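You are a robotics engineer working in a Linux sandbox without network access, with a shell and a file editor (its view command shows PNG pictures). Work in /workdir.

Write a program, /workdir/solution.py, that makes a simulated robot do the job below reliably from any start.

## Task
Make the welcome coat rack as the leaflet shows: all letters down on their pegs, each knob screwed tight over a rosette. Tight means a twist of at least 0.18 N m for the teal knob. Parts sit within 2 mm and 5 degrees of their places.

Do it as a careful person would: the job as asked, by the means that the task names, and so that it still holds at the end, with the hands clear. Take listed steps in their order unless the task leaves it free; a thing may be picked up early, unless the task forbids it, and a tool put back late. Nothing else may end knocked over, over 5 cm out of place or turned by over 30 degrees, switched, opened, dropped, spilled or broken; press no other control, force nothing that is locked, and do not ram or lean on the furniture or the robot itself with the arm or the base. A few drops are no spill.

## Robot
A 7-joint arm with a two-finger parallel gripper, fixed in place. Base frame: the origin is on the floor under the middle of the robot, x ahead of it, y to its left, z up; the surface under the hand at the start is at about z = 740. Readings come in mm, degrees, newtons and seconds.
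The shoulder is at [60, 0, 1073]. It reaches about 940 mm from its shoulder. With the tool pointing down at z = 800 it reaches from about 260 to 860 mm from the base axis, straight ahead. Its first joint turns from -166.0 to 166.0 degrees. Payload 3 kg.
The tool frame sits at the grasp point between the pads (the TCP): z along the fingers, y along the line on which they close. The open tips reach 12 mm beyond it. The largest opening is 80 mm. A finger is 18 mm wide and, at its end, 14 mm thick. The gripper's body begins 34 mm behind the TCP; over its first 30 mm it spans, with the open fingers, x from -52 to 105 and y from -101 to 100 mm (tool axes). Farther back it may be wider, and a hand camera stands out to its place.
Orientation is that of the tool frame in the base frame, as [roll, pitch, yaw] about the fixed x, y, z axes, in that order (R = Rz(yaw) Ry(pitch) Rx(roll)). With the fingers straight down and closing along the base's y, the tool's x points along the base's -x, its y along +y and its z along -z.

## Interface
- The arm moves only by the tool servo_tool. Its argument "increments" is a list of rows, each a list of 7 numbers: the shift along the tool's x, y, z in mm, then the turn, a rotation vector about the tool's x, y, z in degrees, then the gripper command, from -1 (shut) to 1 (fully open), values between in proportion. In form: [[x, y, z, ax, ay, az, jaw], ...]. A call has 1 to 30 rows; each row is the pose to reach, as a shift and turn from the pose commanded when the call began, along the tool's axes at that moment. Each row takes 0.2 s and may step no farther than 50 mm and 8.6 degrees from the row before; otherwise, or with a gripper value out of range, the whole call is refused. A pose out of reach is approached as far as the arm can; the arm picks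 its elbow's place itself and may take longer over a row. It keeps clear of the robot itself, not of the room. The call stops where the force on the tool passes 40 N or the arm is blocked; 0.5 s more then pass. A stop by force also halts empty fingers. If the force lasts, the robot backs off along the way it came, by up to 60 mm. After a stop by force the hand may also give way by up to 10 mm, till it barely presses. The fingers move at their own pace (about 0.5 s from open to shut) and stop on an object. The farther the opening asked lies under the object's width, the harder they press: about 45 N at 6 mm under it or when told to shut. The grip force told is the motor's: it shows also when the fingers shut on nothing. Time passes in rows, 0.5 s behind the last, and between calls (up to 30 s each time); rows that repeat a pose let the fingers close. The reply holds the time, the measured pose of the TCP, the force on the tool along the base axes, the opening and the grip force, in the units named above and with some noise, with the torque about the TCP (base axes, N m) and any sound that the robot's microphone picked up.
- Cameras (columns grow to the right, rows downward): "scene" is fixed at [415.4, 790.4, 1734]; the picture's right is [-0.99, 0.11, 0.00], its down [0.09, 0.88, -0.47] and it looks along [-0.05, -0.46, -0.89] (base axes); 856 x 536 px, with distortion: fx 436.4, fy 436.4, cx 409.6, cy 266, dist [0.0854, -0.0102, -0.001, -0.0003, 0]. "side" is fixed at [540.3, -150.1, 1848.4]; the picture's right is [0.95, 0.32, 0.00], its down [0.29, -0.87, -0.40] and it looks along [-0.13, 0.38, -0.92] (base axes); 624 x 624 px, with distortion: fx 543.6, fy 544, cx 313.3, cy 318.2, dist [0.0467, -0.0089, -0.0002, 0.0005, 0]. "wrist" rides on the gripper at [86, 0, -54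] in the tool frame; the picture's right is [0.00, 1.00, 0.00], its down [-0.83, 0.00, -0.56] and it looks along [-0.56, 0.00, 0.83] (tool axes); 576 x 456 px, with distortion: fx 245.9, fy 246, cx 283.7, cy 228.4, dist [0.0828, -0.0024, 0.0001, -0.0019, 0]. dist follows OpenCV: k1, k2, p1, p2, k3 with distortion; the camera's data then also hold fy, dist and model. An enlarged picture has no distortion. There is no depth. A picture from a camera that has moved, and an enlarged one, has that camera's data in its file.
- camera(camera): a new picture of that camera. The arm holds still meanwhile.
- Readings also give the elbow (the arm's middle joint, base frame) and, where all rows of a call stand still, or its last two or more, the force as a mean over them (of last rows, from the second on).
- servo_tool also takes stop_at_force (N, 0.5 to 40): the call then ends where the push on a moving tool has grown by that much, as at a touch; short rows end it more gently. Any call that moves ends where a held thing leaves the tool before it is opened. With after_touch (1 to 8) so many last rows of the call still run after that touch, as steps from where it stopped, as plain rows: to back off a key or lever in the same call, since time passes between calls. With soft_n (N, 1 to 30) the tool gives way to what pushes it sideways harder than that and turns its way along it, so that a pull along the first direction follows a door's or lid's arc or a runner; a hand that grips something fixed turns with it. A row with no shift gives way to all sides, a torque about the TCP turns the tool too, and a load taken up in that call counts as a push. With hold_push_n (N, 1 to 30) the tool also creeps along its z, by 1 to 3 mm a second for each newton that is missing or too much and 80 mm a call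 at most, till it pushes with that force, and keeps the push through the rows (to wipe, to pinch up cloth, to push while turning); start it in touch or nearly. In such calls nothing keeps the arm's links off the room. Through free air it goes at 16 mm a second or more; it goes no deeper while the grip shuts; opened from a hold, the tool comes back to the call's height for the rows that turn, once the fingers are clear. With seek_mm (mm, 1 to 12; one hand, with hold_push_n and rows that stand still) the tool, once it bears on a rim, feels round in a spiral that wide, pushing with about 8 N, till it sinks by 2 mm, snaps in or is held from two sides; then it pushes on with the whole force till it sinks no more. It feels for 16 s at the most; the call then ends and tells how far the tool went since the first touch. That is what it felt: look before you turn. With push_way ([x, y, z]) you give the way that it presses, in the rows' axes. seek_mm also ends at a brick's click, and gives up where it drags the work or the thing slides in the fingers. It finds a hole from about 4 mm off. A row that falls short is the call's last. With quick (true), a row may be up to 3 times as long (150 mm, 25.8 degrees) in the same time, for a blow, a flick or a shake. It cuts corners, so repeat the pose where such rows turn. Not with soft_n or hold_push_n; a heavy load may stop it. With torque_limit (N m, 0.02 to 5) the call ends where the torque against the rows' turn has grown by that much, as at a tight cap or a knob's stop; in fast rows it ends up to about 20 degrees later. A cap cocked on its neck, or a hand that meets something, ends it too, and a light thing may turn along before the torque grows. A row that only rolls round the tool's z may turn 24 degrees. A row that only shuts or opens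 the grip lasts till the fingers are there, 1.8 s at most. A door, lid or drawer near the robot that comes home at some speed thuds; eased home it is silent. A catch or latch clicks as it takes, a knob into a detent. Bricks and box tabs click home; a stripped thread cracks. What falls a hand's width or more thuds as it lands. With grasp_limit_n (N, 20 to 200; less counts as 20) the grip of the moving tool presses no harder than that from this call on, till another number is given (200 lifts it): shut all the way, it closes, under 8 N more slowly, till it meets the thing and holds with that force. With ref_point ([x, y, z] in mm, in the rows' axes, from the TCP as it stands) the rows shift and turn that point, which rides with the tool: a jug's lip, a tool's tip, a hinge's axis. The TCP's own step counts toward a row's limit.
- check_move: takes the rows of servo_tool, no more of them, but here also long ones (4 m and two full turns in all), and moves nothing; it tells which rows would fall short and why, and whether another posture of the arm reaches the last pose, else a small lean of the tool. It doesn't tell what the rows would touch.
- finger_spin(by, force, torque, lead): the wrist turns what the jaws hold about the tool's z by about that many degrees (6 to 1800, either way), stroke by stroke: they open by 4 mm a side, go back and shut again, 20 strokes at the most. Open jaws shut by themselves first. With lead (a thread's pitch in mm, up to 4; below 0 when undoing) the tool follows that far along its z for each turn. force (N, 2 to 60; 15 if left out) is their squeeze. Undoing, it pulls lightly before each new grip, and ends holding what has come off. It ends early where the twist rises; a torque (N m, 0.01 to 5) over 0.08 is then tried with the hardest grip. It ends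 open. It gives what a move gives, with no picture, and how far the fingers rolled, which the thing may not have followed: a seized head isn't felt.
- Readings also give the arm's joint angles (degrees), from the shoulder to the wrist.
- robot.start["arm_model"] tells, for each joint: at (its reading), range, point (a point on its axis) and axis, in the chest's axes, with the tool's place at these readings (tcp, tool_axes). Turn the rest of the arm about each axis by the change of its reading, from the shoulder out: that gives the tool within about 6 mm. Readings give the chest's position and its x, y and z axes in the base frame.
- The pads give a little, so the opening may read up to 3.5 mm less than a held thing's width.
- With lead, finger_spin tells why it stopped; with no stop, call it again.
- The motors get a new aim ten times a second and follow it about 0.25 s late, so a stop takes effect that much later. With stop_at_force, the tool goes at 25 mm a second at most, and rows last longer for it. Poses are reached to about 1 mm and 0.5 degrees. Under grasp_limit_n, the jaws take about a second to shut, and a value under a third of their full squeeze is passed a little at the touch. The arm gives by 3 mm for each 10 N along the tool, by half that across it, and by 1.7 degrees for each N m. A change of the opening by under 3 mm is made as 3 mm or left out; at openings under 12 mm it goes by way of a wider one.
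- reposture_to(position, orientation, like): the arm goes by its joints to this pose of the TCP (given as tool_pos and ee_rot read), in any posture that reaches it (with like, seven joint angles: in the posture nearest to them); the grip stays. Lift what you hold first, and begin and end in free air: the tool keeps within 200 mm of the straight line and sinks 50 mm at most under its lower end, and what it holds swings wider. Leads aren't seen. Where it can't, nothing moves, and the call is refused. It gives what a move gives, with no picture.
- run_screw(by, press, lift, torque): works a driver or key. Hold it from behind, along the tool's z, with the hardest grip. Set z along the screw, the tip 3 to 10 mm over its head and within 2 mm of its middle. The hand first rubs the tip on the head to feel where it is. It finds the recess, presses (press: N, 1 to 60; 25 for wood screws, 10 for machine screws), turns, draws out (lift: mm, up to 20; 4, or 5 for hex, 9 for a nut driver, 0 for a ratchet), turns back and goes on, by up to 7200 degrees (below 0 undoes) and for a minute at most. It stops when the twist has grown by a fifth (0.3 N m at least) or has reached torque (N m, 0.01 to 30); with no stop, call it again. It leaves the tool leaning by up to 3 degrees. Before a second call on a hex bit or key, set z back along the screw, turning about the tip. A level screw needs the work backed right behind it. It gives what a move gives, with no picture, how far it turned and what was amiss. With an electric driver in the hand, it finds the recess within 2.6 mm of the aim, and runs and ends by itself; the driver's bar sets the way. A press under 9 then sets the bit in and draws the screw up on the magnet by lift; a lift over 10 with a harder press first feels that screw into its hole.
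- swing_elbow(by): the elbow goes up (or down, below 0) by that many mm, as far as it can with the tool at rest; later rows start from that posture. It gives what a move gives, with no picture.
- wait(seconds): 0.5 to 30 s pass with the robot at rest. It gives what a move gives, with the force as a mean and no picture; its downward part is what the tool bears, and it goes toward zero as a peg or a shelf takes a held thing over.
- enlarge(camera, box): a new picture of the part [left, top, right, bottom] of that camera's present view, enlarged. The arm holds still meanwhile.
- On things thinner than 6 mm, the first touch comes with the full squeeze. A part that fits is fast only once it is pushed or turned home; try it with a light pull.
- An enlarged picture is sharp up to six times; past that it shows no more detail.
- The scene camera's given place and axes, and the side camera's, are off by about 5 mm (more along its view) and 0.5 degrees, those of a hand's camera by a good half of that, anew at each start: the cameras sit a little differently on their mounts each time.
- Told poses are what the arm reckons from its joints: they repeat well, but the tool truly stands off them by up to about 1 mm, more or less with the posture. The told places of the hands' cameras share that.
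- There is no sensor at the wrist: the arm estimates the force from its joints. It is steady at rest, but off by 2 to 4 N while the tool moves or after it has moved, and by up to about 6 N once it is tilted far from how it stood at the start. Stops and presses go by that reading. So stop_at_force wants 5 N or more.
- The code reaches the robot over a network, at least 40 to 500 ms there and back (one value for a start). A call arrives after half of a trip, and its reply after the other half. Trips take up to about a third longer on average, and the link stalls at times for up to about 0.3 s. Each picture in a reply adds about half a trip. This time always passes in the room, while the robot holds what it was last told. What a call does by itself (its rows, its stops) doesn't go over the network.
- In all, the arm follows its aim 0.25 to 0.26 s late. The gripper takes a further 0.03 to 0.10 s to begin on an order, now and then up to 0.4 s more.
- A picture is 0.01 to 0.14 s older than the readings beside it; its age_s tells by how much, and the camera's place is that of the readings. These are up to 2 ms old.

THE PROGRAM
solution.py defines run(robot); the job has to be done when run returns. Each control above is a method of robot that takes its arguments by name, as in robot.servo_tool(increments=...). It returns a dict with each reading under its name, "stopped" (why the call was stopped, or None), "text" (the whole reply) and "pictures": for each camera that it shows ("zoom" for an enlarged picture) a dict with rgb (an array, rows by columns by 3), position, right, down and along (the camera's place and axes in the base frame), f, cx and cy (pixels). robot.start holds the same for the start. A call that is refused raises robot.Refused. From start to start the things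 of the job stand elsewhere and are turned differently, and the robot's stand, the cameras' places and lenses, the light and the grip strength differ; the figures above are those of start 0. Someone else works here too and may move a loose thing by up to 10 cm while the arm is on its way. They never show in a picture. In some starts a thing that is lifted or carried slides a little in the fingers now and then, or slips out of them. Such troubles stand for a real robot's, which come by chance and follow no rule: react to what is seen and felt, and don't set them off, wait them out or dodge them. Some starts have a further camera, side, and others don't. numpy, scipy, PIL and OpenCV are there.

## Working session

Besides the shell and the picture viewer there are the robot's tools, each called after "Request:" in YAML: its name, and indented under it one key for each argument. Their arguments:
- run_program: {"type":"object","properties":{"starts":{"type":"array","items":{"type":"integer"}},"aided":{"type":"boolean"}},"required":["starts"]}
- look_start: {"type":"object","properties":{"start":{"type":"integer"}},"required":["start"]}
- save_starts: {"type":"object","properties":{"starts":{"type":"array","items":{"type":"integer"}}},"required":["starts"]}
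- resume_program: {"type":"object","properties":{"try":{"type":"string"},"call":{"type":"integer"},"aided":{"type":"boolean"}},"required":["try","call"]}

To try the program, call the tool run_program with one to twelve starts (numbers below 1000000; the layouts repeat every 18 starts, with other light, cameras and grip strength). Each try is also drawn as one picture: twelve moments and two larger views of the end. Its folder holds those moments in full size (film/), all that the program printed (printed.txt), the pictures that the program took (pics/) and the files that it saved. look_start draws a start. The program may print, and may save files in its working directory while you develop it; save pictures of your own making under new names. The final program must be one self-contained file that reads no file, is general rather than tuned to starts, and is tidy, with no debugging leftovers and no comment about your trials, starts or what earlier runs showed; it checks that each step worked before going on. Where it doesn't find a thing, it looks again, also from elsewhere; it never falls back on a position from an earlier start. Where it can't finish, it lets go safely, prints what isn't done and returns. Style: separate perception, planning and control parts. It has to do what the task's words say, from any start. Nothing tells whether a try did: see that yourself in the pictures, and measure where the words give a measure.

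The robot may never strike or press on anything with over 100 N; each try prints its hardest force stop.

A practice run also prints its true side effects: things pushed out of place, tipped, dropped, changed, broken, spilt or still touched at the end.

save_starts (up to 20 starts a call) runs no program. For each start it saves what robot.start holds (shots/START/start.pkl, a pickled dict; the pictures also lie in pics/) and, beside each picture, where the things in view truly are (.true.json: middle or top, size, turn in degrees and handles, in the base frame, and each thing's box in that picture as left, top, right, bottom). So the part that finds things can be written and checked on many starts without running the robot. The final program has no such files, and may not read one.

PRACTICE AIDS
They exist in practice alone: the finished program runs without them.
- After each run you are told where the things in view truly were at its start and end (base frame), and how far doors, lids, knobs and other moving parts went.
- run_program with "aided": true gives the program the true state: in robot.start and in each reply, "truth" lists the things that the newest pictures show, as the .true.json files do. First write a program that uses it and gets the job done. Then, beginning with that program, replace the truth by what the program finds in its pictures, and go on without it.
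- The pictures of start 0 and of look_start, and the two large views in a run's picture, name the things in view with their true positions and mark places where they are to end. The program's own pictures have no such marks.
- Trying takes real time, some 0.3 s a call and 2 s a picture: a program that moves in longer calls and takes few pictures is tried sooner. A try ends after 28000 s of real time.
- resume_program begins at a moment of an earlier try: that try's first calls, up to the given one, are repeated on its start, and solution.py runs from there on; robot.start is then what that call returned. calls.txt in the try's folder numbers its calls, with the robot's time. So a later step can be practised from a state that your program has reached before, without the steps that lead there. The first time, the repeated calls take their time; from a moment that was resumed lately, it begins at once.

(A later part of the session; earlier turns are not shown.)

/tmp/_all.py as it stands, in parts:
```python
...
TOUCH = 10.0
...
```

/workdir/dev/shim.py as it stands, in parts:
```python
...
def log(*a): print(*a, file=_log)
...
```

Request:
run_program:
  starts: [2,3,4,5,6,7,8,9,10,11,12,13]
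  aided: true

```text
start 2: the program crashed; ended at 217 s after 124 calls; force stops 0; side effects: none; picture: runs/012_start2/film.png
truly, at the start (base frame, mm): blue plank middle [365.0, 378.0, 761.0], turned -46.0 degrees; wooden w letter middle [237.0, 671.0, 748.0], turned -47.0 degrees; wooden e letter middle [39.0, 592.0, 748.0], turned -72.0 degrees; wooden l letter middle [283.0, 835.0, 748.0], turned -78.0 degrees; wooden c letter middle [132.0, 723.0, 748.0], turned 68.0 degrees; wooden o letter middle [126.0, 558.0, 748.0], turned -141.0 degrees; wooden m letter middle [358.0, 770.0, 748.0], turned 171.0 degrees; wooden e letter middle [322.0, 640.0, 748.0], turned -16.0 degrees; gilt rosette middle [563.0, 163.0, 745.0], turned -30.0 degrees; gilt rosette middle [442.0, 86.0, 745.0], turned -96.0 degrees; gilt rosette middle [588.0, 78.0, 745.0], turned 48.0 degrees; teal knob middle [580.0, -11.0, 758.0], turned -132.0 degrees; teal knob middle [770.0, 199.0, 758.0], turned 18.0 degrees; teal knob middle [662.0, 118.0, 758.0], turned -96.0 degrees
truly, at the end (base frame, mm): blue plank middle [365.0, 378.0, 761.0], turned -46.0 degrees; wooden w letter middle [274.0, 525.0, 770.0], turned -46.0 degrees; wooden e letter middle [320.0, 478.0, 770.0], turned -46.0 degrees; wooden l letter middle [401.0, 170.0, 748.0], turned -132.0 degrees; wooden c letter middle [132.0, 723.0, 748.0], turned 68.0 degrees; wooden o letter middle [126.0, 558.0, 748.0], turned -141.0 degrees; wooden m letter middle [317.0, 733.0, 748.0], turned 172.0 degrees; wooden e letter middle [322.0, 640.0, 748.0], turned -16.0 degrees; gilt rosette middle [563.0, 163.0, 745.0], turned -30.0 degrees; gilt rosette middle [442.0, 86.0, 745.0], turned -96.0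 degrees; gilt rosette middle [588.0, 78.0, 745.0], turned 48.0 degrees; teal knob middle [580.0, -11.0, 758.0], turned -132.0 degrees; teal knob middle [770.0, 199.0, 758.0], turned 18.0 degrees; teal knob middle [662.0, 118.0, 758.0], turned -96.0 degrees; coat rack leaflet middle [622.0, 520.0, 873.0], turned -57.0 degrees
#85 lay_down: the L met something on its way down
#111 approach: the arm fell short of a pose
#113 recover: the arm fell short of a pose
#114 recover: the arm fell short of a pose
#115 recover: the arm fell short of a pose
#116 recover: the arm fell short of a pose
#117 recover: the arm fell short of a pose
#118 recover: the arm fell short of a pose
#119 recover: the arm fell short of a pose
#120 recover: the arm fell short of a pose
#121 recover: the arm fell short of a pose
#122 recover: the arm fell short of a pose
#123 recover: the arm fell short of a pose
Stopped: the arm fell short of a pose.
#124 withdraw: the arm fell short of a pose
Traceback (most recent call last):
  File "solution.py", line 1626, in run
    _run(_Spy(robot))
    ~~~~^^^^^^^^^^^^^
  File "solution.py", line 1566, in run
    job.withdraw()
    ~~~~~~~~~~~~^^
  File "solution.py", line 1612, in outer
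    try: return inner(self, *a, **k)
                ~~~~~^^^^^^^^^^^^^^^
  File "solution.py", line 1557, in withdraw
    self.climb()
    ~~~~~~~~~~^^
  File "solution.py", line 1424, in climb
    arm.rise(min(LOOK_HEIGHT, SURVEY_HEIGHT - arm.pose[2, 3]))
    ~~~~~~~~^^^^^^^^^^^^^^^^^^^^^^^^^^^^^^^^^^^^^^^^^^^^^^^^^^
  File "solution.py", line 1197, in rise
    self.move(shifted(self.pose, height * UP), 12.0)
    ~~~~~~~~~^^^^^^^^^^^^^^^^^^^^^^^^^^^^^^^^^^^^^^^
  File "solution.py", line 1194, in move
    self.move_through([stance_from(self.stance, pose)], pace)
    ~~~~~~~~~~~~~~~~~^^^^^^^^^^^^^^^^^^^^^^^^^^^^^^^^^^^^^^^^
  File "solution.py", line 1191, in move_through
    raise Setback(stopped or "the arm fell short of a pose")
<run_path>.Setback: the arm fell short of a pose

start 3: the program ran to its end; ended at 1087 s after 355 calls; force stops 0; side effects: none; picture: runs/012_start3/film.png
truly, at the start (base frame, mm): blue plank middle [460.0, 318.0, 761.0], turned -45.0 degrees; wooden w letter middle [357.0, 792.0, 748.0], turned -93.0 degrees; wooden e letter middle [143.0, 548.0, 748.0], turned -13.0 degrees; wooden l letter middle [211.0, 512.0, 748.0], turned 143.0 degrees; wooden c letter middle [369.0, 678.0, 748.0], turned 130.0 degrees; wooden o letter middle [261.0, 293.0, 748.0], turned 133.0 degrees; wooden m letter middle [206.0, 383.0, 748.0], turned -54.0 degrees; wooden e letter middle [304.0, 574.0, 748.0], turned 135.0 degrees; gilt rosette middle [680.0, 43.0, 745.0], turned 52.0 degrees; gilt rosette middle [887.0, 144.0, 745.0], turned -143.0 degrees; gilt rosette middle [732.0, 143.0, 745.0], turned 14.0 degrees; teal knob middle [599.0, 31.0, 758.0], turned -157.0 degrees; teal knob middle [505.0, 64.0, 758.0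], turned -123.0 degrees; teal knob middle [807.0, 241.0, 758.0], turned -80.0 degrees; coat rack leaflet middle [632.0, 477.0, 873.0], turned -49.0 degrees
truly, at the end (base frame, mm): blue plank middle [459.0, 316.0, 761.0], turned -45.0 degrees; wooden w letter middle [364.0, 460.0, 770.0], turned -45.0 degrees; wooden e letter middle [411.0, 415.0, 770.0], turned -45.0 degrees; wooden l letter middle [445.0, 380.0, 770.0], turned -45.0 degrees; wooden c letter middle [482.0, 343.0, 770.0], turned -44.0 degrees; wooden o letter middle [524.0, 302.0, 770.0], turned 135.0 degrees; wooden m letter middle [572.0, 255.0, 770.0], turned -45.0 degrees; wooden e letter middle [615.0, 213.0, 770.0], turned -45.0 degrees; gilt rosette middle [328.0, 389.0, 767.0], turned 165.0 degrees; gilt rosette middle [533.0, 186.0, 767.0], turned -105.0 degrees; gilt rosette middle [431.0, 287.0, 767.0], turned 45.0 degrees; teal knob middle [431.0, 288.0, 790.0], turned -141.0 degrees; teal knob middle [327.0, 390.0, 790.0], turned -99.0 degrees; teal knob middle [534.0, 186.0, 790.0], turned -154.0 degrees; coat rack leaflet middle [632.0, 477.0, 873.0], turned -49.0 degrees
The coat rack is finished.

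start 4: the program ran to its end; ended at 1084 s after 340 calls; force stops 0; side effects: none; picture: runs/012_start4/film.png
truly, at the start (base frame, mm): blue plank middle [459.0, 389.0, 761.0], turned -45.0 degrees; wooden w letter middle [212.0, 437.0, 748.0], turned -30.0 degrees; wooden e letter middle [124.0, 646.0, 748.0], turned 159.0 degrees; wooden l letter middle [169.0, 518.0, 748.0], turned -153.0 degrees; wooden c letter middle [200.0, 608.0, 748.0], turned 162.0 degrees; wooden o letter middle [271.0, 781.0, 748.0], turned -49.0 degrees; wooden m letter middle [452.0, 576.0, 748.0], turned -137.0 degrees; wooden e letter middle [349.0, 670.0, 748.0], turned -35.0 degrees; gilt rosette middle [727.0, 63.0, 745.0], turned -119.0 degrees; gilt rosette middle [832.0, 216.0, 745.0], turned -33.0 degrees; gilt rosette middle [487.0, 161.0, 745.0], turned 168.0 degrees; teal knob middle [811.0, 295.0, 758.0], turned -12.0 degrees; teal knob middle [663.0, 100.0, 758.0], turned -105.0 degrees; teal knob middle [628.0, 419.0, 758.0], turned 104.0 degrees
truly, at the end (base frame, mm): blue plank middle [458.0, 388.0, 761.0], turned -45.0 degrees; wooden w letter middle [365.0, 532.0, 770.0], turned -45.0 degrees; wooden e letter middle [614.0, 284.0, 770.0], turned -45.0 degrees; wooden l letter middle [445.0, 452.0, 770.0], turned -45.0 degrees; wooden c letter middle [482.0, 415.0, 770.0], turned -45.0 degrees; wooden o letter middle [524.0, 373.0, 770.0], turned -45.0 degrees; wooden m letter middle [571.0, 326.0, 770.0], turned -45.0 degrees; wooden e letter middle [410.0, 486.0, 770.0], turned -45.0 degrees; gilt rosette middle [328.0, 462.0, 767.0], turned -15.0 degrees; gilt rosette middle [533.0, 257.0, 767.0], turned -15.0 degrees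; gilt rosette middle [430.0, 359.0, 767.0], turned -165.0 degrees; teal knob middle [533.0, 257.0, 790.0], turned -24.0 degrees; teal knob middle [430.0, 359.0, 790.0], turned -86.0 degrees; teal knob middle [327.0, 462.0, 790.0], turned 107.0 degrees; coat rack leaflet middle [631.0, 631.0, 873.0], turned -47.0 degrees
The coat rack is finished.

start 5: the program ran to its end; ended at 578 s after 260 calls; force stops 0; side effects: rack letter2 is still touched; picture: runs/012_start5/film.png
truly, at the start (base frame, mm): blue plank middle [434.0, 376.0, 761.0], turned -44.0 degrees; wooden w letter middle [213.0, 664.0, 748.0], turned 179.0 degrees; wooden e letter middle [7.0, 575.0, 748.0], turned -119.0 degrees; wooden l letter middle [224.0, 365.0, 748.0], turned 149.0 degrees; wooden c letter middle [102.0, 617.0, 748.0], turned 58.0 degrees; wooden o letter middle [247.0, 820.0, 748.0], turned -174.0 degrees; wooden m letter middle [392.0, 751.0, 748.0], turned 71.0 degrees; wooden e letter middle [135.0, 712.0, 748.0], turned 126.0 degrees; gilt rosette middle [312.0, 291.0, 745.0], turned -45.0 degrees; gilt rosette middle [787.0, 257.0, 745.0], turned -96.0 degrees; gilt rosette middle [480.0, 138.0, 745.0], turned 109.0 degrees; teal knob middle [632.0, 62.0, 758.0], turned 107.0 degrees; teal knob middle [551.0, 98.0, 758.0], turned 84.0 degrees; teal knob middle [413.0, 199.0, 758.0], turned 59.0 degrees
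truly, at the end (base frame, mm): blue plank middle [434.0, 376.0, 761.0], turned -44.0 degrees; wooden w letter middle [339.0, 520.0, 770.0], turned -44.0 degrees; wooden e letter middle [386.0, 475.0, 770.0], turned -44.0 degrees; wooden l letter middle [534.0, 127.0, 1039.0], turned 15.0 degrees; wooden c letter middle [102.0, 617.0, 748.0], turned 58.0 degrees; wooden o letter middle [247.0, 820.0, 748.0], turned -174.0 degrees; wooden m letter middle [392.0, 751.0, 748.0], turned 71.0 degrees; wooden e letter middle [135.0, 712.0, 748.0], turned 126.0 degrees; gilt rosette middle [312.0, 291.0, 745.0], turned -45.0 degrees; gilt rosette middle [787.0, 257.0, 745.0], turned -96.0 degrees; gilt rosette middle [480.0, 138.0, 745.0], turned 109.0 degrees; teal knob middle [632.0, 62.0, 758.0], turned 107.0 degrees; teal knob middle [551.0, 98.0, 758.0], turned 84.0 degrees; teal knob middle [413.0, 199.0, 758.0], turned 59.0 degrees; coat rack leaflet middle [615.0, 488.0, 873.0], turned -45.0 degrees
#100 thread_on: the L does not go on
#116 recover: there is no free spot on the table
#128 recover: there is no free spot on the table
#140 recover: there is no free spot on the table
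#152 recover: there is no free spot on the table
#164 recover: there is no free spot on the table
#176 recover: there is no free spot on the table
#188 recover: there is no free spot on the table
#200 recover: there is no free spot on the table
#212 recover: there is no free spot on the table
#224 recover: there is no free spot on the table
#236 recover: there is no free spot on the table
#248 recover: there is no free spot on the table
#260 recover: there is no free spot on the table
Stopped: there is no free spot on the table.
Not fitted: L, C, O, M, E, rosette, rosette, rosette, knob, knob, knob

start 6: the program ran to its end; ended at 1066 s after 325 calls; force stops 0; side effects: none; picture: runs/012_start6/film.png
truly, at the start (base frame, mm): blue plank middle [420.0, 480.0, 761.0], turned -52.0 degrees; wooden w letter middle [310.0, 338.0, 748.0], turned 32.0 degrees; wooden e letter middle [27.0, 673.0, 748.0], turned -107.0 degrees; wooden l letter middle [138.0, 544.0, 748.0], turned -134.0 degrees; wooden c letter middle [253.0, 797.0, 748.0], turned 51.0 degrees; wooden o letter middle [177.0, 846.0, 748.0], turned -74.0 degrees; wooden m letter middle [175.0, 685.0, 748.0], turned 31.0 degrees; wooden e letter middle [117.0, 752.0, 748.0], turned -77.0 degrees; gilt rosette middle [635.0, 250.0, 745.0], turned 109.0 degrees; gilt rosette middle [561.0, 173.0, 745.0], turned 88.0 degrees; gilt rosette middle [693.0, 306.0, 745.0], turned -165.0 degrees; teal knob middle [599.0, 106.0, 758.0], turned 158.0 degrees; teal knob middle [795.0, 279.0, 758.0], turned 139.0 degrees; teal knob middle [717.0, 398.0, 758.0], turned -178.0 degrees
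truly, at the end (base frame, mm): blue plank middle [419.0, 478.0, 761.0], turned -52.0 degrees; wooden w letter middle [345.0, 633.0, 770.0], turned -52.0 degrees; wooden e letter middle [560.0, 355.0, 770.0], turned -52.0 degrees; wooden l letter middle [414.0, 543.0, 770.0], turned -52.0 degrees; wooden c letter middle [446.0, 502.0, 770.0], turned -52.0 degrees; wooden o letter middle [482.0, 455.0, 770.0], turned -52.0 degrees; wooden m letter middle [523.0, 402.0, 770.0], turned -52.0 degrees; wooden e letter middle [384.0, 582.0, 770.0], turned -52.0 degrees; gilt rosette middle [388.0, 453.0, 767.0], turned 127.0 degrees; gilt rosette middle [476.0, 338.0, 767.0], turned 128.0 degrees; gilt rosette middle [298.0, 567.0, 767.0], turned 157.0 degrees; teal knob middle [299.0, 568.0, 790.0], turned -131.0 degrees; teal knob middle [476.0, 339.0, 790.0], turned -171.0 degrees; teal knob middle [387.0, 453.0, 790.0], turned 166.0 degrees; coat rack leaflet middle [601.0, 662.0, 873.0], turned -47.0 degrees
The coat rack is finished.

start 7: the program ran to its end; ended at 1064 s after 317 calls; force stops 0; side effects: none; picture: runs/012_start7/film.png
truly, at the start (base frame, mm): blue plank middle [498.0, 373.0, 761.0], turned -39.0 degrees; wooden w letter middle [305.0, 602.0, 748.0], turned -34.0 degrees; wooden e letter middle [85.0, 602.0, 748.0], turned -106.0 degrees; wooden l letter middle [143.0, 492.0, 748.0], turned 138.0 degrees; wooden c letter middle [236.0, 710.0, 748.0], turned 179.0 degrees; wooden o letter middle [422.0, 757.0, 748.0], turned -131.0 degrees; wooden m letter middle [306.0, 343.0, 748.0], turned -36.0 degrees; wooden e letter middle [222.0, 568.0, 748.0], turned 19.0 degrees; gilt rosette middle [599.0, 59.0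, 745.0], turned 169.0 degrees; gilt rosette middle [496.0, 139.0, 745.0], turned 146.0 degrees; gilt rosette middle [765.0, 222.0, 745.0], turned 75.0 degrees; teal knob middle [686.0, 12.0, 758.0], turned 88.0 degrees; teal knob middle [701.0, 111.0, 758.0], turned 88.0 degrees; teal knob middle [781.0, 325.0, 758.0], turned 25.0 degrees
truly, at the end (base frame, mm): blue plank middle [497.0, 372.0, 761.0], turned -39.0 degrees; wooden w letter middle [390.0, 506.0, 770.0], turned -39.0 degrees; wooden e letter middle [662.0, 283.0, 770.0], turned -39.0 degrees; wooden l letter middle [478.0, 435.0, 770.0], turned -39.0 degrees; wooden c letter middle [518.0, 401.0, 770.0], turned -39.0 degrees; wooden o letter middle [564.0, 364.0, 770.0], turned 141.0 degrees; wooden m letter middle [616.0, 321.0, 770.0], turned -39.0 degrees; wooden e letter middle [440.0, 465.0, 770.0], turned -39.0 degrees; gilt rosette middle [360.0, 433.0, 767.0], turned -70.0 degrees; gilt rosette middle [584.0, 248.0, 767.0], turned 171.0 degrees; gilt rosette middle [472.0, 340.0, 767.0], turned 79.0 degrees; teal knob middle [472.0, 341.0, 790.0], turned 142.0 degrees; teal knob middle [360.0, 433.0, 790.0], turned 119.0 degrees; teal knob middle [584.0, 249.0, 790.0], turned 77.0 degrees; coat rack leaflet middle [663.0, 573.0, 873.0], turned -51.0 degrees
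The coat rack is finished.

start 8: the program ran to its end; ended at 1071 s after 352 calls; force stops 0; side effects: none; picture: runs/012_start8/film.png
truly, at the start (base frame, mm): blue plank middle [389.0, 460.0, 761.0], turned -45.0 degrees; wooden w letter middle [218.0, 751.0, 748.0], turned -33.0 degrees; wooden e letter middle [111.0, 513.0, 748.0], turned -126.0 degrees; wooden l letter middle [148.0, 795.0, 748.0], turned -58.0 degrees; wooden c letter middle [-14.0, 661.0, 748.0], turned 58.0 degrees; wooden o letter middle [315.0, 778.0, 748.0], turned 116.0 degrees; wooden m letter middle [269.0, 386.0, 748.0], turned 107.0 degrees; wooden e letter middle [180.0, 657.0, 748.0], turned -129.0 degrees; gilt rosette middle [648.0, 226.0, 745.0], turned -145.0 degrees; gilt rosette middle [405.0, 246.0, 745.0], turned -78.0 degrees; gilt rosette middle [549.0, 485.0, 745.0], turned -170.0 degrees; teal knob middle [668.0, 315.0, 758.0], turned 119.0 degrees; teal knob middle [707.0, 169.0, 758.0], turned 87.0 degrees; teal knob middle [525.0, 199.0, 758.0], turned -170.0 degrees
truly, at the end (base frame, mm): blue plank middle [389.0, 457.0, 761.0], turned -45.0 degrees; wooden w letter middle [295.0, 602.0, 770.0], turned -45.0 degrees; wooden e letter middle [341.0, 556.0, 770.0], turned -45.0 degrees; wooden l letter middle [376.0, 522.0, 770.0], turned -45.0 degrees; wooden c letter middle [413.0, 485.0, 770.0], turned -45.0 degrees; wooden o letter middle [454.0, 443.0, 770.0], turned 135.0 degrees; wooden m letter middle [502.0, 396.0, 770.0], turned -45.0 degrees; wooden e letter middle [544.0, 353.0, 770.0], turned -45.0 degrees; gilt rosette middle [258.0, 532.0, 767.0], turned -45.0 degrees; gilt rosette middle [360.0, 428.0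, 767.0], turned -45.0 degrees; gilt rosette middle [462.0, 327.0, 767.0], turned 165.0 degrees; teal knob middle [258.0, 532.0, 790.0], turned 171.0 degrees; teal knob middle [463.0, 327.0, 790.0], turned 146.0 degrees; teal knob middle [360.0, 429.0, 790.0], turned -126.0 degrees; coat rack leaflet middle [588.0, 666.0, 873.0], turned -48.0 degrees
The coat rack is finished.

start 9: the program ran to its end; ended at 2152 s after 643 calls; force stops 0; side effects: none; picture: runs/012_start9/film.png
truly, at the start (base frame, mm): blue plank middle [445.0, 398.0, 761.0], turned -48.0 degrees; wooden w letter middle [245.0, 720.0, 748.0], turned -58.0 degrees; wooden e letter middle [180.0, 460.0, 748.0], turned -76.0 degrees; wooden l letter middle [170.0, 657.0, 748.0], turned 114.0 degrees; wooden c letter middle [409.0, 778.0, 748.0], turned -180.0 degrees; wooden o letter middle [219.0, 593.0, 748.0], turned 168.0 degrees; wooden m letter middle [238.0, 393.0, 748.0], turned 113.0 degrees; wooden e letter middle [330.0, 684.0, 748.0], turned 141.0 degrees; gilt rosette middle [698.0, 44.0, 745.0], turned 153.0 degrees; gilt rosette middle [761.0, 286.0, 745.0], turned 42.0 degrees; gilt rosette middle [848.0, 203.0, 745.0], turned -90.0 degrees; teal knob middle [689.0, 337.0, 758.0], turned 141.0 degrees; teal knob middle [645.0, 124.0, 758.0], turned 138.0 degrees; teal knob middle [574.0, 482.0, 758.0], turned 165.0 degrees
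truly, at the end (base frame, mm): blue plank middle [442.0, 394.0, 761.0], turned -47.0 degrees; wooden w letter middle [355.0, 543.0, 770.0], turned -47.0 degrees; wooden e letter middle [399.0, 495.0, 770.0], turned -47.0 degrees; wooden l letter middle [431.0, 459.0, 770.0], turned -47.0 degrees; wooden c letter middle [467.0, 421.0, 770.0], turned -48.0 degrees; wooden o letter middle [507.0, 377.0, 770.0], turned 133.0 degrees; wooden m letter middle [552.0, 328.0, 770.0], turned -48.0 degrees; wooden e letter middle [593.0, 283.0, 770.0], turned -47.0 degrees; gilt rosette middle [315.0, 474.0, 767.0], turned -78.0 degrees; gilt rosette middle [413.0, 367.0, 767.0], turned 75.0 degrees; gilt rosette middle [510.0, 260.0, 767.0], turned -110.0 degrees; teal knob middle [412.0, 367.0, 790.0], turned 157.0 degrees; teal knob middle [314.0, 474.0, 790.0], turned 168.0 degrees; teal knob middle [501.0, 271.0, 790.0], turned 153.0 degrees; coat rack leaflet middle [663.0, 599.0, 873.0], turned -46.0 degrees
#353 screw_tight: the knob does not get tight
#379 approach: no knob is within reach
#401 approach: no knob is within reach
#423 approach: no knob is within reach
#445 approach: no knob is within reach
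#467 approach: no knob is within reach
#489 approach: no knob is within reach
#511 approach: no knob is within reach
#533 approach: no knob is within reach
#555 approach: no knob is within reach
#577 approach: no knob is within reach
#599 approach: no knob is within reach
#621 approach: no knob is within reach
#643 approach: no knob is within reach
Stopped: no knob is within reach.
Not fitted: knob

start 10: the program ran to its end; ended at 1075 s after 342 calls; force stops 1, the hardest at 40 N; side effects: none; picture: runs/012_start10/film.png
truly, at the start (base frame, mm): blue plank middle [557.0, -68.0, 761.0], turned -90.0 degrees; wooden w letter middle [693.0, 243.0, 748.0], turned 154.0 degrees; wooden e letter middle [465.0, 361.0, 748.0], turned -8.0 degrees; wooden l letter middle [481.0, 245.0, 748.0], turned 133.0 degrees; wooden c letter middle [793.0, 353.0, 748.0], turned -6.0 degrees; wooden o letter middle [837.0, 217.0, 748.0], turned 107.0 degrees; wooden m letter middle [412.0, -25.0, 748.0], turned -130.0 degrees; wooden e letter middle [557.0, 330.0, 748.0], turned 27.0 degrees; gilt rosette middle [539.0, -365.0, 745.0], turned -62.0 degrees; gilt rosette middle [392.0, -128.0, 745.0], turned 98.0 degrees; gilt rosette middle [456.0, -359.0, 745.0], turned 45.0 degrees; teal knob middle [429.0, -268.0, 758.0], turned 116.0 degrees; teal knob middle [698.0, -150.0, 758.0], turned -18.0 degrees; teal knob middle [699.0, -370.0, 758.0], turned -166.0 degrees
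truly, at the end (base frame, mm): blue plank middle [554.0, -68.0, 761.0], turned -90.0 degrees; wooden w letter middle [590.0, 101.0, 770.0], turned -90.0 degrees; wooden e letter middle [590.0, 36.0, 770.0], turned -90.0 degrees; wooden l letter middle [590.0, -12.0, 770.0], turned -90.0 degrees; wooden c letter middle [590.0, -65.0, 770.0], turned -90.0 degrees; wooden o letter middle [590.0, -124.0, 770.0], turned 90.0 degrees; wooden m letter middle [590.0, -191.0, 770.0], turned -90.0 degrees; wooden e letter middle [590.0, -251.0, 770.0], turned -90.0 degrees; gilt rosette middle [514.0, 77.0, 767.0], turned -119.0 degrees; gilt rosette middle [514.0, -213.0, 767.0], turned 90.0 degrees; gilt rosette middle [513.0, -68.0, 767.0], turned 60.0 degrees; teal knob middle [514.0, -68.0, 790.0], turned 141.0 degrees; teal knob middle [514.0, -213.0, 790.0], turned -26.0 degrees; teal knob middle [514.0, 77.0, 790.0], turned -148.0 degrees; coat rack leaflet middle [847.0, -58.0, 873.0], turned -93.0 degrees
The coat rack is finished.

start 11: the program ran to its end; ended at 163 s after 82 calls; force stops 0; side effects: none; picture: runs/012_start11/film.png
truly, at the start (base frame, mm): blue plank middle [536.0, 85.0, 761.0], turned -89.0 degrees; wooden w letter middle [499.0, 466.0, 748.0], turned 29.0 degrees; wooden e letter middle [340.0, 417.0, 748.0], turned -3.0 degrees; wooden l letter middle [378.0, 584.0, 748.0], turned 95.0 degrees; wooden c letter middle [595.0, 524.0, 748.0], turned -20.0 degrees; wooden o letter middle [463.0, 565.0, 748.0], turned 69.0 degrees; wooden m letter middle [380.0, 146.0, 748.0], turned 35.0 degrees; wooden e letter middle [369.0, 260.0, 748.0], turned 109.0 degrees; gilt rosette middle [472.0, -226.0, 745.0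], turned 80.0 degrees; gilt rosette middle [367.0, -211.0, 745.0], turned 154.0 degrees; gilt rosette middle [392.0, -16.0, 745.0], turned 128.0 degrees; teal knob middle [559.0, -250.0, 758.0], turned 136.0 degrees; teal knob middle [749.0, -240.0, 758.0], turned -52.0 degrees; teal knob middle [780.0, -107.0, 758.0], turned 55.0 degrees
truly, at the end (base frame, mm): blue plank middle [535.0, 85.0, 761.0], turned -89.0 degrees; wooden w letter middle [569.0, 254.0, 770.0], turned -89.0 degrees; wooden e letter middle [570.0, 189.0, 770.0], turned -89.0 degrees; wooden l letter middle [378.0, 584.0, 748.0], turned 95.0 degrees; wooden c letter middle [595.0, 524.0, 748.0], turned -20.0 degrees; wooden o letter middle [463.0, 565.0, 748.0], turned 69.0 degrees; wooden m letter middle [380.0, 146.0, 748.0], turned 35.0 degrees; wooden e letter middle [369.0, 260.0, 748.0], turned 109.0 degrees; gilt rosette middle [472.0, -226.0, 745.0], turned 80.0 degrees; gilt rosette middle [367.0, -211.0, 745.0], turned 154.0 degrees; gilt rosette middle [392.0, -16.0, 745.0], turned 128.0 degrees; teal knob middle [559.0, -250.0, 758.0], turned 136.0 degrees; teal knob middle [749.0, -240.0, 758.0], turned -52.0 degrees; teal knob middle [780.0, -107.0, 758.0], turned 55.0 degrees; coat rack leaflet middle [763.0, 183.0, 873.0], turned -96.0 degrees
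#63 approach: the arm fell short of a pose
#66 recover: stopped in row 12: the arm was blocked (forearm on something outside);
#68 recover: stopped in row 2: the arm was blocked (forearm on something outside); 
#70 recover: stopped in row 2: the arm was blocked (forearm on something outside); 
#72 recover: stopped in row 3: the arm was blocked; the commanded pose is now the m
#74 recover: stopped in row 3: the arm was blocked; the commanded pose is now the m
#75 recover: stopped in row 2: the arm was blocked (forearm on something outside); 
#76 recover: stopped in row 2: the arm was blocked (forearm on something outside); 
#77 recover: stopped in row 2: the arm was blocked; the commanded pose is now the m
#78 recover: stopped in row 2: the arm was blocked (forearm on something outside); 
#79 recover: stopped in row 2: the arm was blocked (forearm on something outside); 
#80 recover: stopped in row 2: the arm was blocked (forearm on something outside); 
#81 recover: stopped in row 2: the arm was blocked; the commanded pose is now the m
#82 recover: stopped in row 2: the arm was blocked; the commanded pose is now the m
Stopped: stopped in row 2: the arm was blocked; the commanded pose is now the measured one.
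Not fitted: L, C, O, M, E, rosette, rosette, rosette, knob, knob, knob

start 12: the program ran to its end; ended at 1126 s after 369 calls; force stops 0; side effects: none; picture: runs/012_start12/film.png
truly, at the start (base frame, mm): blue plank middle [550.0, 0.0, 761.0], turned -90.0 degrees; wooden w letter middle [780.0, 419.0, 748.0], turned -58.0 degrees; wooden e letter middle [496.0, 383.0, 748.0], turned -104.0 degrees; wooden l letter middle [476.0, 287.0, 748.0], turned -30.0 degrees; wooden c letter middle [590.0, 405.0, 748.0], turned -177.0 degrees; wooden o letter middle [619.0, 314.0, 748.0], turned -116.0 degrees; wooden m letter middle [406.0, 182.0, 748.0], turned 151.0 degrees; wooden e letter middle [840.0, 204.0, 748.0], turned -124.0 degrees; gilt rosette middle [685.0, -173.0, 745.0], turned 51.0 degrees; gilt rosette middle [449.0, -324.0, 745.0], turned 143.0 degrees; gilt rosette middle [544.0, -341.0, 745.0], turned 172.0 degrees; teal knob middle [587.0, -439.0, 758.0], turned -89.0 degrees; teal knob middle [613.0, -369.0, 758.0], turned 138.0 degrees; teal knob middle [720.0, -416.0, 758.0], turned -90.0 degrees
truly, at the end (base frame, mm): blue plank middle [549.0, 0.0, 761.0], turned -90.0 degrees; wooden w letter middle [586.0, 168.0, 770.0], turned -90.0 degrees; wooden e letter middle [586.0, 103.0, 770.0], turned -90.0 degrees; wooden l letter middle [586.0, 55.0, 770.0], turned -90.0 degrees; wooden c letter middle [585.0, 2.0, 770.0], turned -90.0 degrees; wooden o letter middle [585.0, -57.0, 770.0], turned -90.0 degrees; wooden m letter middle [585.0, -123.0, 770.0], turned -90.0 degrees; wooden e letter middle [584.0, -184.0, 770.0], turned -90.0 degrees; gilt rosette middle [509.0, 1.0, 767.0], turned 60.0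 degrees; gilt rosette middle [509.0, 145.0, 767.0], turned 90.0 degrees; gilt rosette middle [508.0, -145.0, 767.0], turned -150.0 degrees; teal knob middle [509.0, -145.0, 790.0], turned -40.0 degrees; teal knob middle [510.0, 145.0, 790.0], turned -174.0 degrees; teal knob middle [509.0, 0.0, 790.0], turned -40.0 degrees; coat rack leaflet middle [833.0, -77.0, 873.0], turned -90.0 degrees
#157 carry_out: the fingers have no proper hold of the E
The coat rack is finished.

start 13: the program ran to its end; ended at 1067 s after 358 calls; force stops 0; side effects: none; picture: runs/012_start13/film.png
truly, at the start (base frame, mm): blue plank middle [418.0, 364.0, 761.0], turned -45.0 degrees; wooden w letter middle [385.0, 758.0, 748.0], turned 106.0 degrees; wooden e letter middle [112.0, 457.0, 748.0], turned -100.0 degrees; wooden l letter middle [169.0, 528.0, 748.0], turned 105.0 degrees; wooden c letter middle [179.0, 797.0, 748.0], turned 14.0 degrees; wooden o letter middle [207.0, 659.0, 748.0], turned -78.0 degrees; wooden m letter middle [262.0, 334.0, 748.0], turned 44.0 degrees; wooden e letter middle [257.0, 761.0, 748.0], turned 120.0 degrees; gilt rosette middle [794.0, 201.0, 745.0], turned -100.0 degrees; gilt rosette middle [765.0, 354.0, 745.0], turned 57.0 degrees; gilt rosette middle [348.0, 232.0, 745.0], turned -80.0 degrees; teal knob middle [587.0, 63.0, 758.0], turned 6.0 degrees; teal knob middle [666.0, 133.0, 758.0], turned -20.0 degrees; teal knob middle [434.0, 121.0, 758.0], turned -72.0 degrees
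truly, at the end (base frame, mm): blue plank middle [416.0, 361.0, 761.0], turned -45.0 degrees; wooden w letter middle [322.0, 506.0, 770.0], turned -45.0 degrees; wooden e letter middle [369.0, 459.0, 770.0], turned -45.0 degrees; wooden l letter middle [403.0, 426.0, 770.0], turned -45.0 degrees; wooden c letter middle [440.0, 388.0, 770.0], turned -45.0 degrees; wooden o letter middle [482.0, 347.0, 770.0], turned -45.0 degrees; wooden m letter middle [530.0, 299.0, 770.0], turned -45.0 degrees; wooden e letter middle [572.0, 257.0, 770.0], turned -45.0 degrees; gilt rosette middle [285.0, 434.0, 767.0], turned 15.0 degrees; gilt rosette middle [491.0, 230.0, 767.0], turned 135.0 degrees; gilt rosette middle [389.0, 333.0, 767.0], turned -75.0 degrees; teal knob middle [285.0, 435.0, 790.0], turned 60.0 degrees; teal knob middle [491.0, 230.0, 790.0], turned -11.0 degrees; teal knob middle [388.0, 333.0, 790.0], turned -63.0 degrees; coat rack leaflet middle [598.0, 565.0, 873.0], turned -43.0 degrees
The coat rack is finished.
```

```bash
cd /workdir; cat > dev/lg.sh <<'EOF'
#!/bin/bash
# lg.sh RUN FROM TO : log lines between two call numbers
awk -v a=$2 -v b=$3 '/^#[0-9]+/{n=substr($1,2)+0} n>=a && n<=b' /workdir/runs/$1/log.txt | grep -v ' picture ' | sed -e 's/the force on the tool changed by as much as was asked.*/TOUCH/' -e "s/{'stop_at_force': \([0-9]*\).0}/f\1/" -e 's/ servo / /' -e 's/; the commanded pose is now the measured one//' -e 's/, / /g' | cut -c1-${4:-210}
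EOF
chmod +x dev/lg.sh; dev/lg.sh 012_start11 57 69 330; echo; dev/lg.sh 012_start2 64 87;  dev/lg.sh 012_start2 103 114 330
```

```text
   fit E 0.90/181 [-0.02  0.21  0.01  0.18  0.37  0.09] at [569.32 189.02 784.77]
   fit plank 0.99/93 [ 0.11 -0.22  0.32  0.03 -0.06  0.  ] at [536.46  85.02 762.3 ]
#58 t115.8 n2  [570.3 192.3 795.5] [179.2 0.1 -89.5] F [-1.5 -0.9 1.6] gap 55.4 j [128 -80 -103 120 -87 74 -24]
#59 t120.7 n22 f10 [570.2 192.3 777.6] [179.6 0.4 -89.1] F [-0.9 0.2 1.2] gap 55.4 j [129 -81 -105 120 -89 72 -24] stopped in row 21: TOUCH
#60 t122.2 n3  [570.2 192.3 777.6] [179.6 0.4 -89.1] F [-0.8 0.6 0.6] gap 68.4 j [129 -81 -105 120 -89 72 -24]
#61 t123.9 n5  [570.3 192.6 819.3] [179.6 0.4 -89.1] F [-1.2 0.0 -0.9] gap 68.4 j [127 -78 -101 121 -85 74 -24]
   fit plank 0.99/103 [-0.11  0.07  0.13 -0.05 -0.01 -0.  ] at [536.53  85.13 762.43]
   fit E 0.98/196 [0.43 0.47 0.41 0.6  0.13 0.2 ] at [570.25 188.29 762.6 ]
>> fill L (-54.75 35.0 0.0)
>> approach 
#63 t127.3 n12  [429.7 469.0 820.4] [179.4 0.2 -84.5] F [0.2 0.6 0.7] gap 68.4 j [164 -99 -91 110 -98 92 -2] out of reach approached as far as the arm can: row 9 (row 9: joint 1 2 at its end (1 is at the shoulder); short by 39.0 mm and 0.0 degrees)
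!! SETBACK the arm fell short of a pose
>> recover 
#64 t129.1 n5  [430.1 467.8 861.6] [179.4 0.2 -84.5] F [0.1 0.3 -0.3] gap 68.4 j [164 -90 -91 111 -89 89 -1]
#65 t130.2 n2  [429.6 469.2 900.6] [179.4 0.2 -84.5] F [0.0 0.8 0.3] gap 68.4 j [164 -84 -89 110 -83 88 -1]
#66 t134.1 n13  [452.6 152.2 899.7] [179.7 0.2 -154.1] F [-0.9 0.9 0.3] gap 68.4 j [107 -78 -86 145 -80 82 46] the forearm leant on something up to 38 N stopped in row 12: the arm was blocked (forearm on something outside)
!! SETBACK stopped in row 12: the arm was blocked (forearm on something outside)
>> recover 
#67 t135.8 n5  [452.6 152.2 941.6] [179.6 0.3 -154.1] F [-0.1 -0.4 0.3] gap 68.4 j [106 -77 -80 144 -74 85 45]
#68 t137.7 n3  [452.0 148.9 941.7] [179.7 0.4 -157.4] F [0.1 -1.2 0.3] gap 68.4 j [105 -76 -80 145 -74 84 48] the forearm leant on something up to 40 N stopped in row 2: the arm was blocked (forearm on something outside)
!! SETBACK stopped in row 2: the arm was blocked (forearm on something outside)
>> recover 
#69 t139.5 n5  [452.4 149.2 984.0] [179.7 0.4 -157.4] F [-1.2 -0.4 -0.1] gap 68.4 j [105 -76 -74 143 -69 88 47]

#64 t118.1 n4  [222.3 832.9 818.5] [-179.6 -45.1 124.8] F [2.4 -0.9 -0.7] gap 80.0 j [70 68 11 58 48 36 91]
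#65 t119.2 n2  [222.8 832.8 806.7] [-179.6 -45.1 124.9] F [3.1 -0.5 -0.3] gap 80.0 j [70 70 11 56 47 35 91]
   fit L 0.94/72 [ 1.32  0.65 -0.02  0.01  0.   -0.41] at [283.02 834.2  739.93]
>> carry_out L HOOK cost 15.8 from [224. 832. 764.  46.   0. -45.] to [246. 800. 764.  48.   0. -45.] width 80.0
#67 t120.6 n3  [224.0 832.5 794.5] [180.0 -44.6 124.6] F [1.9 0.1 0.1] gap 80.0 j [70 71 11 55 47 34 91]
#68 t123.0 n9 f10 [223.6 833.0 764.1] [-179.7 -45.1 124.4] F [2.2 -1.2 1.0] gap 80.0 j [70 76 11 50 47 34 90]
#69 t125.9 n11 f10 [246.5 800.2 764.4] [180.0 -45.1 125.1] F [2.0 1.3 0.1] gap 80.0 j [65 69 14 63 50 32 82]
#70 t126.9 n2  [244.5 802.2 763.9] [-179.9 -45.1 125.1] F [2.6 0.3 -0.3] gap 80.0 j [65 70 14 62 50 32 82]
#71 t128.6 n5  [244.4 802.1 806.3] [-179.9 -45.1 125.1] F [2.7 1.1 0.7] gap 80.0 j [65 64 14 67 50 33 84]
>> approach 
#72 t130.4 n5  [261.4 673.2 805.4] [-179.6 -45.1 121.1] F [1.9 -0.6 -0.4] gap 68.0 j [51 46 23 101 67 23 62]
#73 t136.7 n27  [304.5 760.6 807.3] [179.9 21.9 -79.4] F [1.1 0.7 -1.2] gap 68.0 j [55 60 22 75 -11 29 -28]
#74 t137.9 n3  [303.4 810.3 805.7] [180.0 22.1 -78.2] F [2.5 -0.6 -0.1] gap 68.0 j [61 72 22 51 -11 40 -30]
#75 t138.9 n2  [304.2 810.2 799.5] [179.7 21.7 -78.4] F [1.3 -0.1 -0.8] gap 68.0 j [61 74 22 50 -11 41 -30]
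   fit L 0.84/146 [-5.17 -6.69 -0.05  0.    0.01  6.43] at [298.32 805.1  739.89]
>> carry_out L RELOC cost 9.9 from [296. 814. 757. 214.  -0.  22.] to [266. 729. 757. 208.   0.  22.] width 56
#77 t140.4 n3  [296.0 813.7 786.9] [-179.9 22.0 -71.8] F [1.8 2.1 -0.1] gap 68.0 j [61 77 24 44 -11 43 -38]
#78 t142.8 n9 f10 [295.2 813.9 757.6] [-179.9 22.0 -71.8] F [1.7 0.1 -0.7] gap 68.0 j [63 83 23 38 -11 44 -39]
#79 t144.2 n3  [296.0 814.3 757.9] [179.4 22.0 -72.1] F [2.5 1.0 1.4] gap 55.6 j [63 84 24 35 -11 46 -39]
#80 t145.8 n5  [295.5 814.4 799.7] [179.4 22.0 -72.1] F [2.9 0.9 -2.0] gap 55.6 j [61 76 24 46 -11 44 -37]
>> lay_down 
#81 t147.4 n4  [266.5 727.9 799.7] [179.9 22.0 -78.3] F [2.2 0.1 -0.4] gap 55.6 j [54 54 22 89 -12 21 -27]
#82 t148.4 n2  [266.9 729.0 798.3] [179.9 22.0 -78.3] F [2.5 0.4 -1.2] gap 55.6 j [54 54 22 89 -12 21 -27]
   fit L 0.92/138 [-1.35  0.17  1.23  0.28 -0.29  0.27] at [267.78 721.36 779.6 ]
#84 t149.7 n2  [266.8 727.0 801.2] [180.0 22.0 -77.8] F [2.2 0.2 -1.3] gap 55.6 j [54 54 22 90 -12 22 -27]
#85 t152.3 n11 f10 [267.5 728.3 773.9] [179.9 21.8 -77.8] F [0.9 0.8 -0.3] gap 55.6 j [55 57 21 87 -12 20 -27] stopped in row 10: TOUCH
!! SETBACK the L met something on its way down
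>> recover 
#86 t153.9 n5  [267.2 727.3 815.5] [179.2 21.7 -78.1] F [1.7 -0.3 -1.2] gap 55.6 j [53 52 23 90 -11 24 -27]
#87 t155.4 n4  [267.3 727.6 900.2] [179.2 21.7 -78.1] F [2.0 0.4 -0.7] gap 55.6 j [51 44 26 92 -10 30 -27]
#103 t189.8 n7  [407.2 177.1 1044.8] [-179.8 21.9 -133.0] F [1.8 -0.8 -0.3] gap 55.6 j [32 -36 -8 164 6 32 -26]
#104 t192.7 n8  [407.0 177.9 798.4] [-180.0 22.2 -132.4] F [1.8 0.7 -0.9] gap 55.6 j [151 -30 -122 163 37 -26 -64]
   fit L 0.84/139 [ 0.55 -0.2  -0.57  0.36  0.09  0.04] at [401.09 172.   780.  ]
#106 t193.9 n2  [406.7 177.0 800.8] [178.9 22.0 -132.8] F [1.5 0.8 -0.9] gap 55.6 j [149 -30 -121 163 37 -24 -64]
#107 t196.7 n11 f10 [406.9 176.6 762.4] [179.1 21.5 -132.7] F [1.5 -0.9 0.7] gap 55.6 j [155 -39 -129 160 35 -31 -67]
#108 t198.8 n7 f10 [406.3 176.7 758.3] [179.3 22.0 -132.6] F [0.9 -0.5 5.6] gap 55.6 j [155 -41 -130 160 33 -33 -67]
#109 t200.6 n3  [406.3 176.6 758.5] [179.2 22.0 -132.7] F [1.8 0.0 0.7] gap 67.6 j [155 -41 -130 160 33 -33 -67]
#110 t202.2 n5  [406.9 176.1 798.7] [179.2 22.0 -132.7] F [1.3 -1.4 -0.7] gap 67.6 j [150 -30 -122 163 37 -25 -64]
>> approach 
#111 t204.5 n5  [407.3 178.0 798.3] [179.6 4.5 -132.5] F [0.7 0.2 -0.3] gap 67.6 j [164 -38 -126 134 118 -32 -141] out of reach approached as far as the arm can: row 4 (row 4: joint 1 6 at its end (1 is at the shoulder); short by 2.0 mm and 4.0 degrees)
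!! SETBACK the arm fell short of a pose
>> recover 
#112 t206.1 n5  [407.0 177.8 841.0] [179.6 4.5 -132.5] F [0.2 -0.2 -0.9] gap 67.6 j [164 -30 -127 131 136 -33 -158]
#113 t207.0 n3  [406.5 177.0 859.4] [179.5 5.0 -132.5] F [0.8 0.1 -1.3] gap 67.6 j [164 -26 -128 130 145 -33 -166] out of reach approached as far as the arm can: row 1 (row 1: joint 1 6 at its end (1 is at the shoulder); short by 11.0 mm and 1.0 degrees)
!! SETBACK the arm fell short of a pose
>> recover 
#114 t208.2 n5  [404.5 175.8 879.3] [179.8 5.6 -132.5] F [0.9 0.8 -0.2] gap 67.6 j [164 -21 -130 130 153 -33 -174] out of reach approached as far as the arm can: row 3 (row 3: joint 1 6 at its end (1 is at the shoulder); short by 12.0 mm and 1.0 degrees)
!! SETBACK the arm fell short of a pose
>> recover 
```

```bash
cd /workdir && dev/lg.sh 012_start11 1 57 | grep '^#' | sed -e 's/F \[.*\] gap/gap/' | cut -c1-130; cut -c1-220 runs/009_start11/log.txt | head -8;  cut -c1-220 runs/009_start12/log.txt | head -4
```

```text
#1 t1.9 n6  [252.0 337.0 1045.4] [180.0 0.0 180.0] gap 80.0 j [59 -26 2 150 1 57 60]
#2 t4.6 n10  [248.5 330.3 1044.4] [180.0 0.0 -119.8] gap 80.0 j [70 -28 -9 151 -5 57 4]
#5 t8.8 n8  [401.0 99.1 1045.0] [180.0 0.0 -163.7] gap 80.0 j [41 -36 -24 154 -16 60 13]
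#7 t11.6 n5  [515.3 85.3 940.4] [179.8 -10.4 -178.8] gap 80.0 j [43 2 -33 136 4 53 6]
#9 t13.4 n4  [488.7 83.2 850.8] [179.7 -28.6 -179.1] gap 80.0 j [41 21 -32 128 16 64 -4]
#11 t17.5 n15  [512.8 194.0 860.9] [179.8 0.3 -89.1] gap 80.0 j [38 13 -14 139 7 29 -73]
#13 t24.0 n27  [515.8 -26.8 860.6] [-179.7 -0.1 90.8] gap 80.0 j [50 13 -50 145 21 29 71]
#15 t28.7 n17  [406.1 103.5 1044.9] [-179.8 0.0 -163.2] gap 80.0 j [62 -43 -42 152 -30 65 25]
#17 t32.2 n8  [411.9 383.8 1045.9] [-180.0 -0.1 -132.8] gap 80.0 j [93 -4 -45 126 -4 57 3]
#19 t34.5 n6  [601.9 387.5 1044.1] [179.8 0.0 -144.3] gap 80.0 j [74 29 -47 92 23 69 -14]
#21 t37.3 n9  [585.6 106.0 1044.3] [179.9 -0.1 -168.7] gap 80.0 j [78 -1 -66 123 -1 57 1]
#23 t40.0 n8  [591.2 -153.5 1045.5] [-179.9 0.3 164.0] gap 80.0 j [59 9 -78 120 11 58 -8]
#25 t42.3 n6  [421.1 -157.2 1045.9] [-179.8 -0.1 156.3] gap 80.0 j [30 -39 -50 147 -32 65 26]
#27 t63.7 n30  [470.8 383.6 1048.0] [-179.9 0.0 5.7] gap 68.0 j [145 -30 -93 116 -33 66 -120]
#28 t65.5 n5  [479.6 454.7 1046.4] [-179.8 0.0 29.2] gap 68.0 j [164 -40 -101 102 -42 74 -136]
#29 t67.8 n8  [479.0 455.2 797.7] [-179.9 0.3 29.0] gap 68.0 j [164 -90 -98 105 -92 82 -120]
#31 t69.5 n3  [479.7 455.8 785.0] [-179.9 0.3 29.1] gap 68.0 j [164 -94 -98 104 -95 84 -121]
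#32 t72.0 n9 f10 [479.9 455.4 754.9] [-179.9 0.3 29.0] gap 68.0 j [164 -99 -98 103 -100 84 -121]
#33 t73.6 n3  [479.9 455.4 755.1] [179.7 0.3 29.0] gap 55.4 j [164 -98 -98 103 -100 85 -121]
#34 t75.3 n5  [479.7 455.2 796.7] [179.7 0.3 29.0] gap 55.4 j [164 -91 -97 104 -93 84 -120]
#35 t76.5 n2  [479.6 455.2 815.6] [179.7 0.3 29.0] gap 55.4 j [164 -88 -97 105 -90 83 -120]
#36 t80.9 n18  [567.6 276.8 814.5] [179.5 0.0 -88.9] gap 55.4 j [140 -81 -101 114 -85 76 -18]
#37 t82.0 n2  [568.0 276.3 800.3] [179.5 0.0 -88.8] gap 55.4 j [140 -81 -103 114 -86 75 -18]
#39 t83.5 n2  [568.4 275.6 794.7] [179.1 -0.3 -89.7] gap 55.4 j [141 -82 -103 113 -86 75 -18]
#40 t84.9 n3  [569.3 276.4 795.5] [179.2 0.4 -89.7] gap 55.4 j [141 -82 -103 113 -86 74 -18]
#41 t86.2 n3  [569.7 276.3 794.7] [179.1 -0.2 -89.7] gap 55.4 j [141 -81 -103 113 -86 75 -18]
#42 t87.5 n3  [568.4 276.1 795.3] [179.5 0.1 -89.2] gap 55.4 j [141 -81 -103 114 -87 74 -18]
#43 t92.6 n22 f10 [568.9 276.3 776.9] [179.7 0.2 -89.7] gap 55.4 j [141 -83 -105 113 -89 74 -18] stopped in row 22: TOUCH
#44 t94.1 n3  [568.9 276.3 776.9] [179.7 0.2 -89.7] gap 68.4 j [141 -83 -105 113 -89 74 -18]
#45 t95.8 n5  [568.8 275.9 818.5] [179.7 0.2 -89.7] gap 68.4 j [140 -80 -101 114 -85 76 -18]
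#47 t99.8 n14  [335.1 416.2 819.1] [179.8 -0.1 -3.0] gap 68.4 j [156 -80 -99 130 -89 77 -71]
#48 t101.0 n2  [335.8 416.8 797.1] [179.9 0.6 -3.1] gap 68.4 j [157 -82 -102 129 -91 76 -72]
#50 t102.5 n2  [336.6 416.9 784.8] [-179.8 0.2 -3.1] gap 68.4 j [158 -83 -103 129 -92 75 -71]
#51 t105.0 n9 f10 [336.6 417.5 755.5] [179.8 0.0 -3.6] gap 68.4 j [159 -84 -107 127 -95 73 -70]
#52 t106.5 n3  [336.6 417.5 755.5] [179.8 0.0 -3.6] gap 55.4 j [159 -84 -107 127 -95 73 -70]
#53 t108.3 n5  [336.4 417.5 797.8] [179.7 0.0 -3.6] gap 55.4 j [157 -82 -102 129 -91 76 -71]
#54 t109.6 n2  [336.7 417.7 815.3] [179.8 0.0 -3.6] gap 55.4 j [157 -81 -100 130 -89 77 -71]
#55 t113.2 n14  [571.0 192.9 815.1] [179.5 -0.3 -89.1] gap 55.4 j [128 -79 -101 121 -86 76 -24]
#56 t114.3 n2  [569.7 193.0 799.9] [179.5 -0.3 -89.5] gap 55.4 j [128 -80 -103 120 -87 74 -23]
before [517.3, -25.3, 861.0] [-179.9, 0.1, 90.8] F [0.2, 1.1, -0.3] M [-0.21, 0.13, 0.05] 80.0 0.1 j [45.4, 11.7, -46.0, 145.1, 17.9, 28.0, 73.2] []
swing [517.3, -25.2, 861.1] [-179.9, 0.1, 90.9] F [0.1, 1.0, -0.3] M [-0.22, 0.14, 0.04] 80.0 0.0 j [45.4, 11.7, -46.0, 145.1, 17.9, 28.0, 73.2] ['out of reach, approached as far as the arm can: row 1']
[186.9, 44.0, 1370.9]
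near 400 180 [454.4, 70.6, 800.6] [180.0, 0.0, -170.0] F [-1.2, -0.8, 0.6] M [-0.05, -0.17, 0.02] 80.0 0.1 j [32.8, 13.3, -18.6, 154.5, 18.3, 13.4, -13.2] []
[199.1, 58.8, 1362.0]
near 330 180 [384.5, 58.1, 800.4] [179.9, 0.1, -169.5] F [0.4, -0.2, 0.1] M [0.0, -0.03, 0.05] 80.0 0.0 j [35.1, 6.6, -19.8, 166.9, 18.5, 7.2, -13.5] []
[169.1, 42.0, 1377.9]
near 330 90 [385.2, 57.5, 800.5] [-180.0, -0.3, 99.8] F [-0.4, 0.6, 0.5] M [-0.15, -0.06, 0.02] 80.0 0.0 j [51.8, 8.0, -33.3, 165.7, 32.0, 8.9, 67.3] []
before [528.7, -110.0, 859.0] [179.8, -0.2, 90.0] F [1.0, 2.0, 0.5] M [-0.22, 0.16, -0.04] 80.0 0.0 j [16.6, 12.7, -28.3, 141.0, 13.2, 28.3, 67.2] []
swing [528.7, -109.9, 859.1] [179.8, -0.2, 90.1] F [0.9, 2.0, 0.4] M [-0.21, 0.16, -0.04] 80.0 0.0 j [16.6, 12.6, -28.3, 141.0, 13.2, 28.3, 67.1] ['out of reach, approached as far as the arm can: row 1']
[204.9, 3.2, 1365.1]
near 400 180 [459.8, 0.1, 799.4] [179.7, -0.1, 179.8] F [-0.1, 1.1, 1.1] M [-0.08, -0.02, -0.08] 80.0 0.0 j [10.1, 12.7, -8.1, 154.9, 9.6, 12.8, -7.0] []
```

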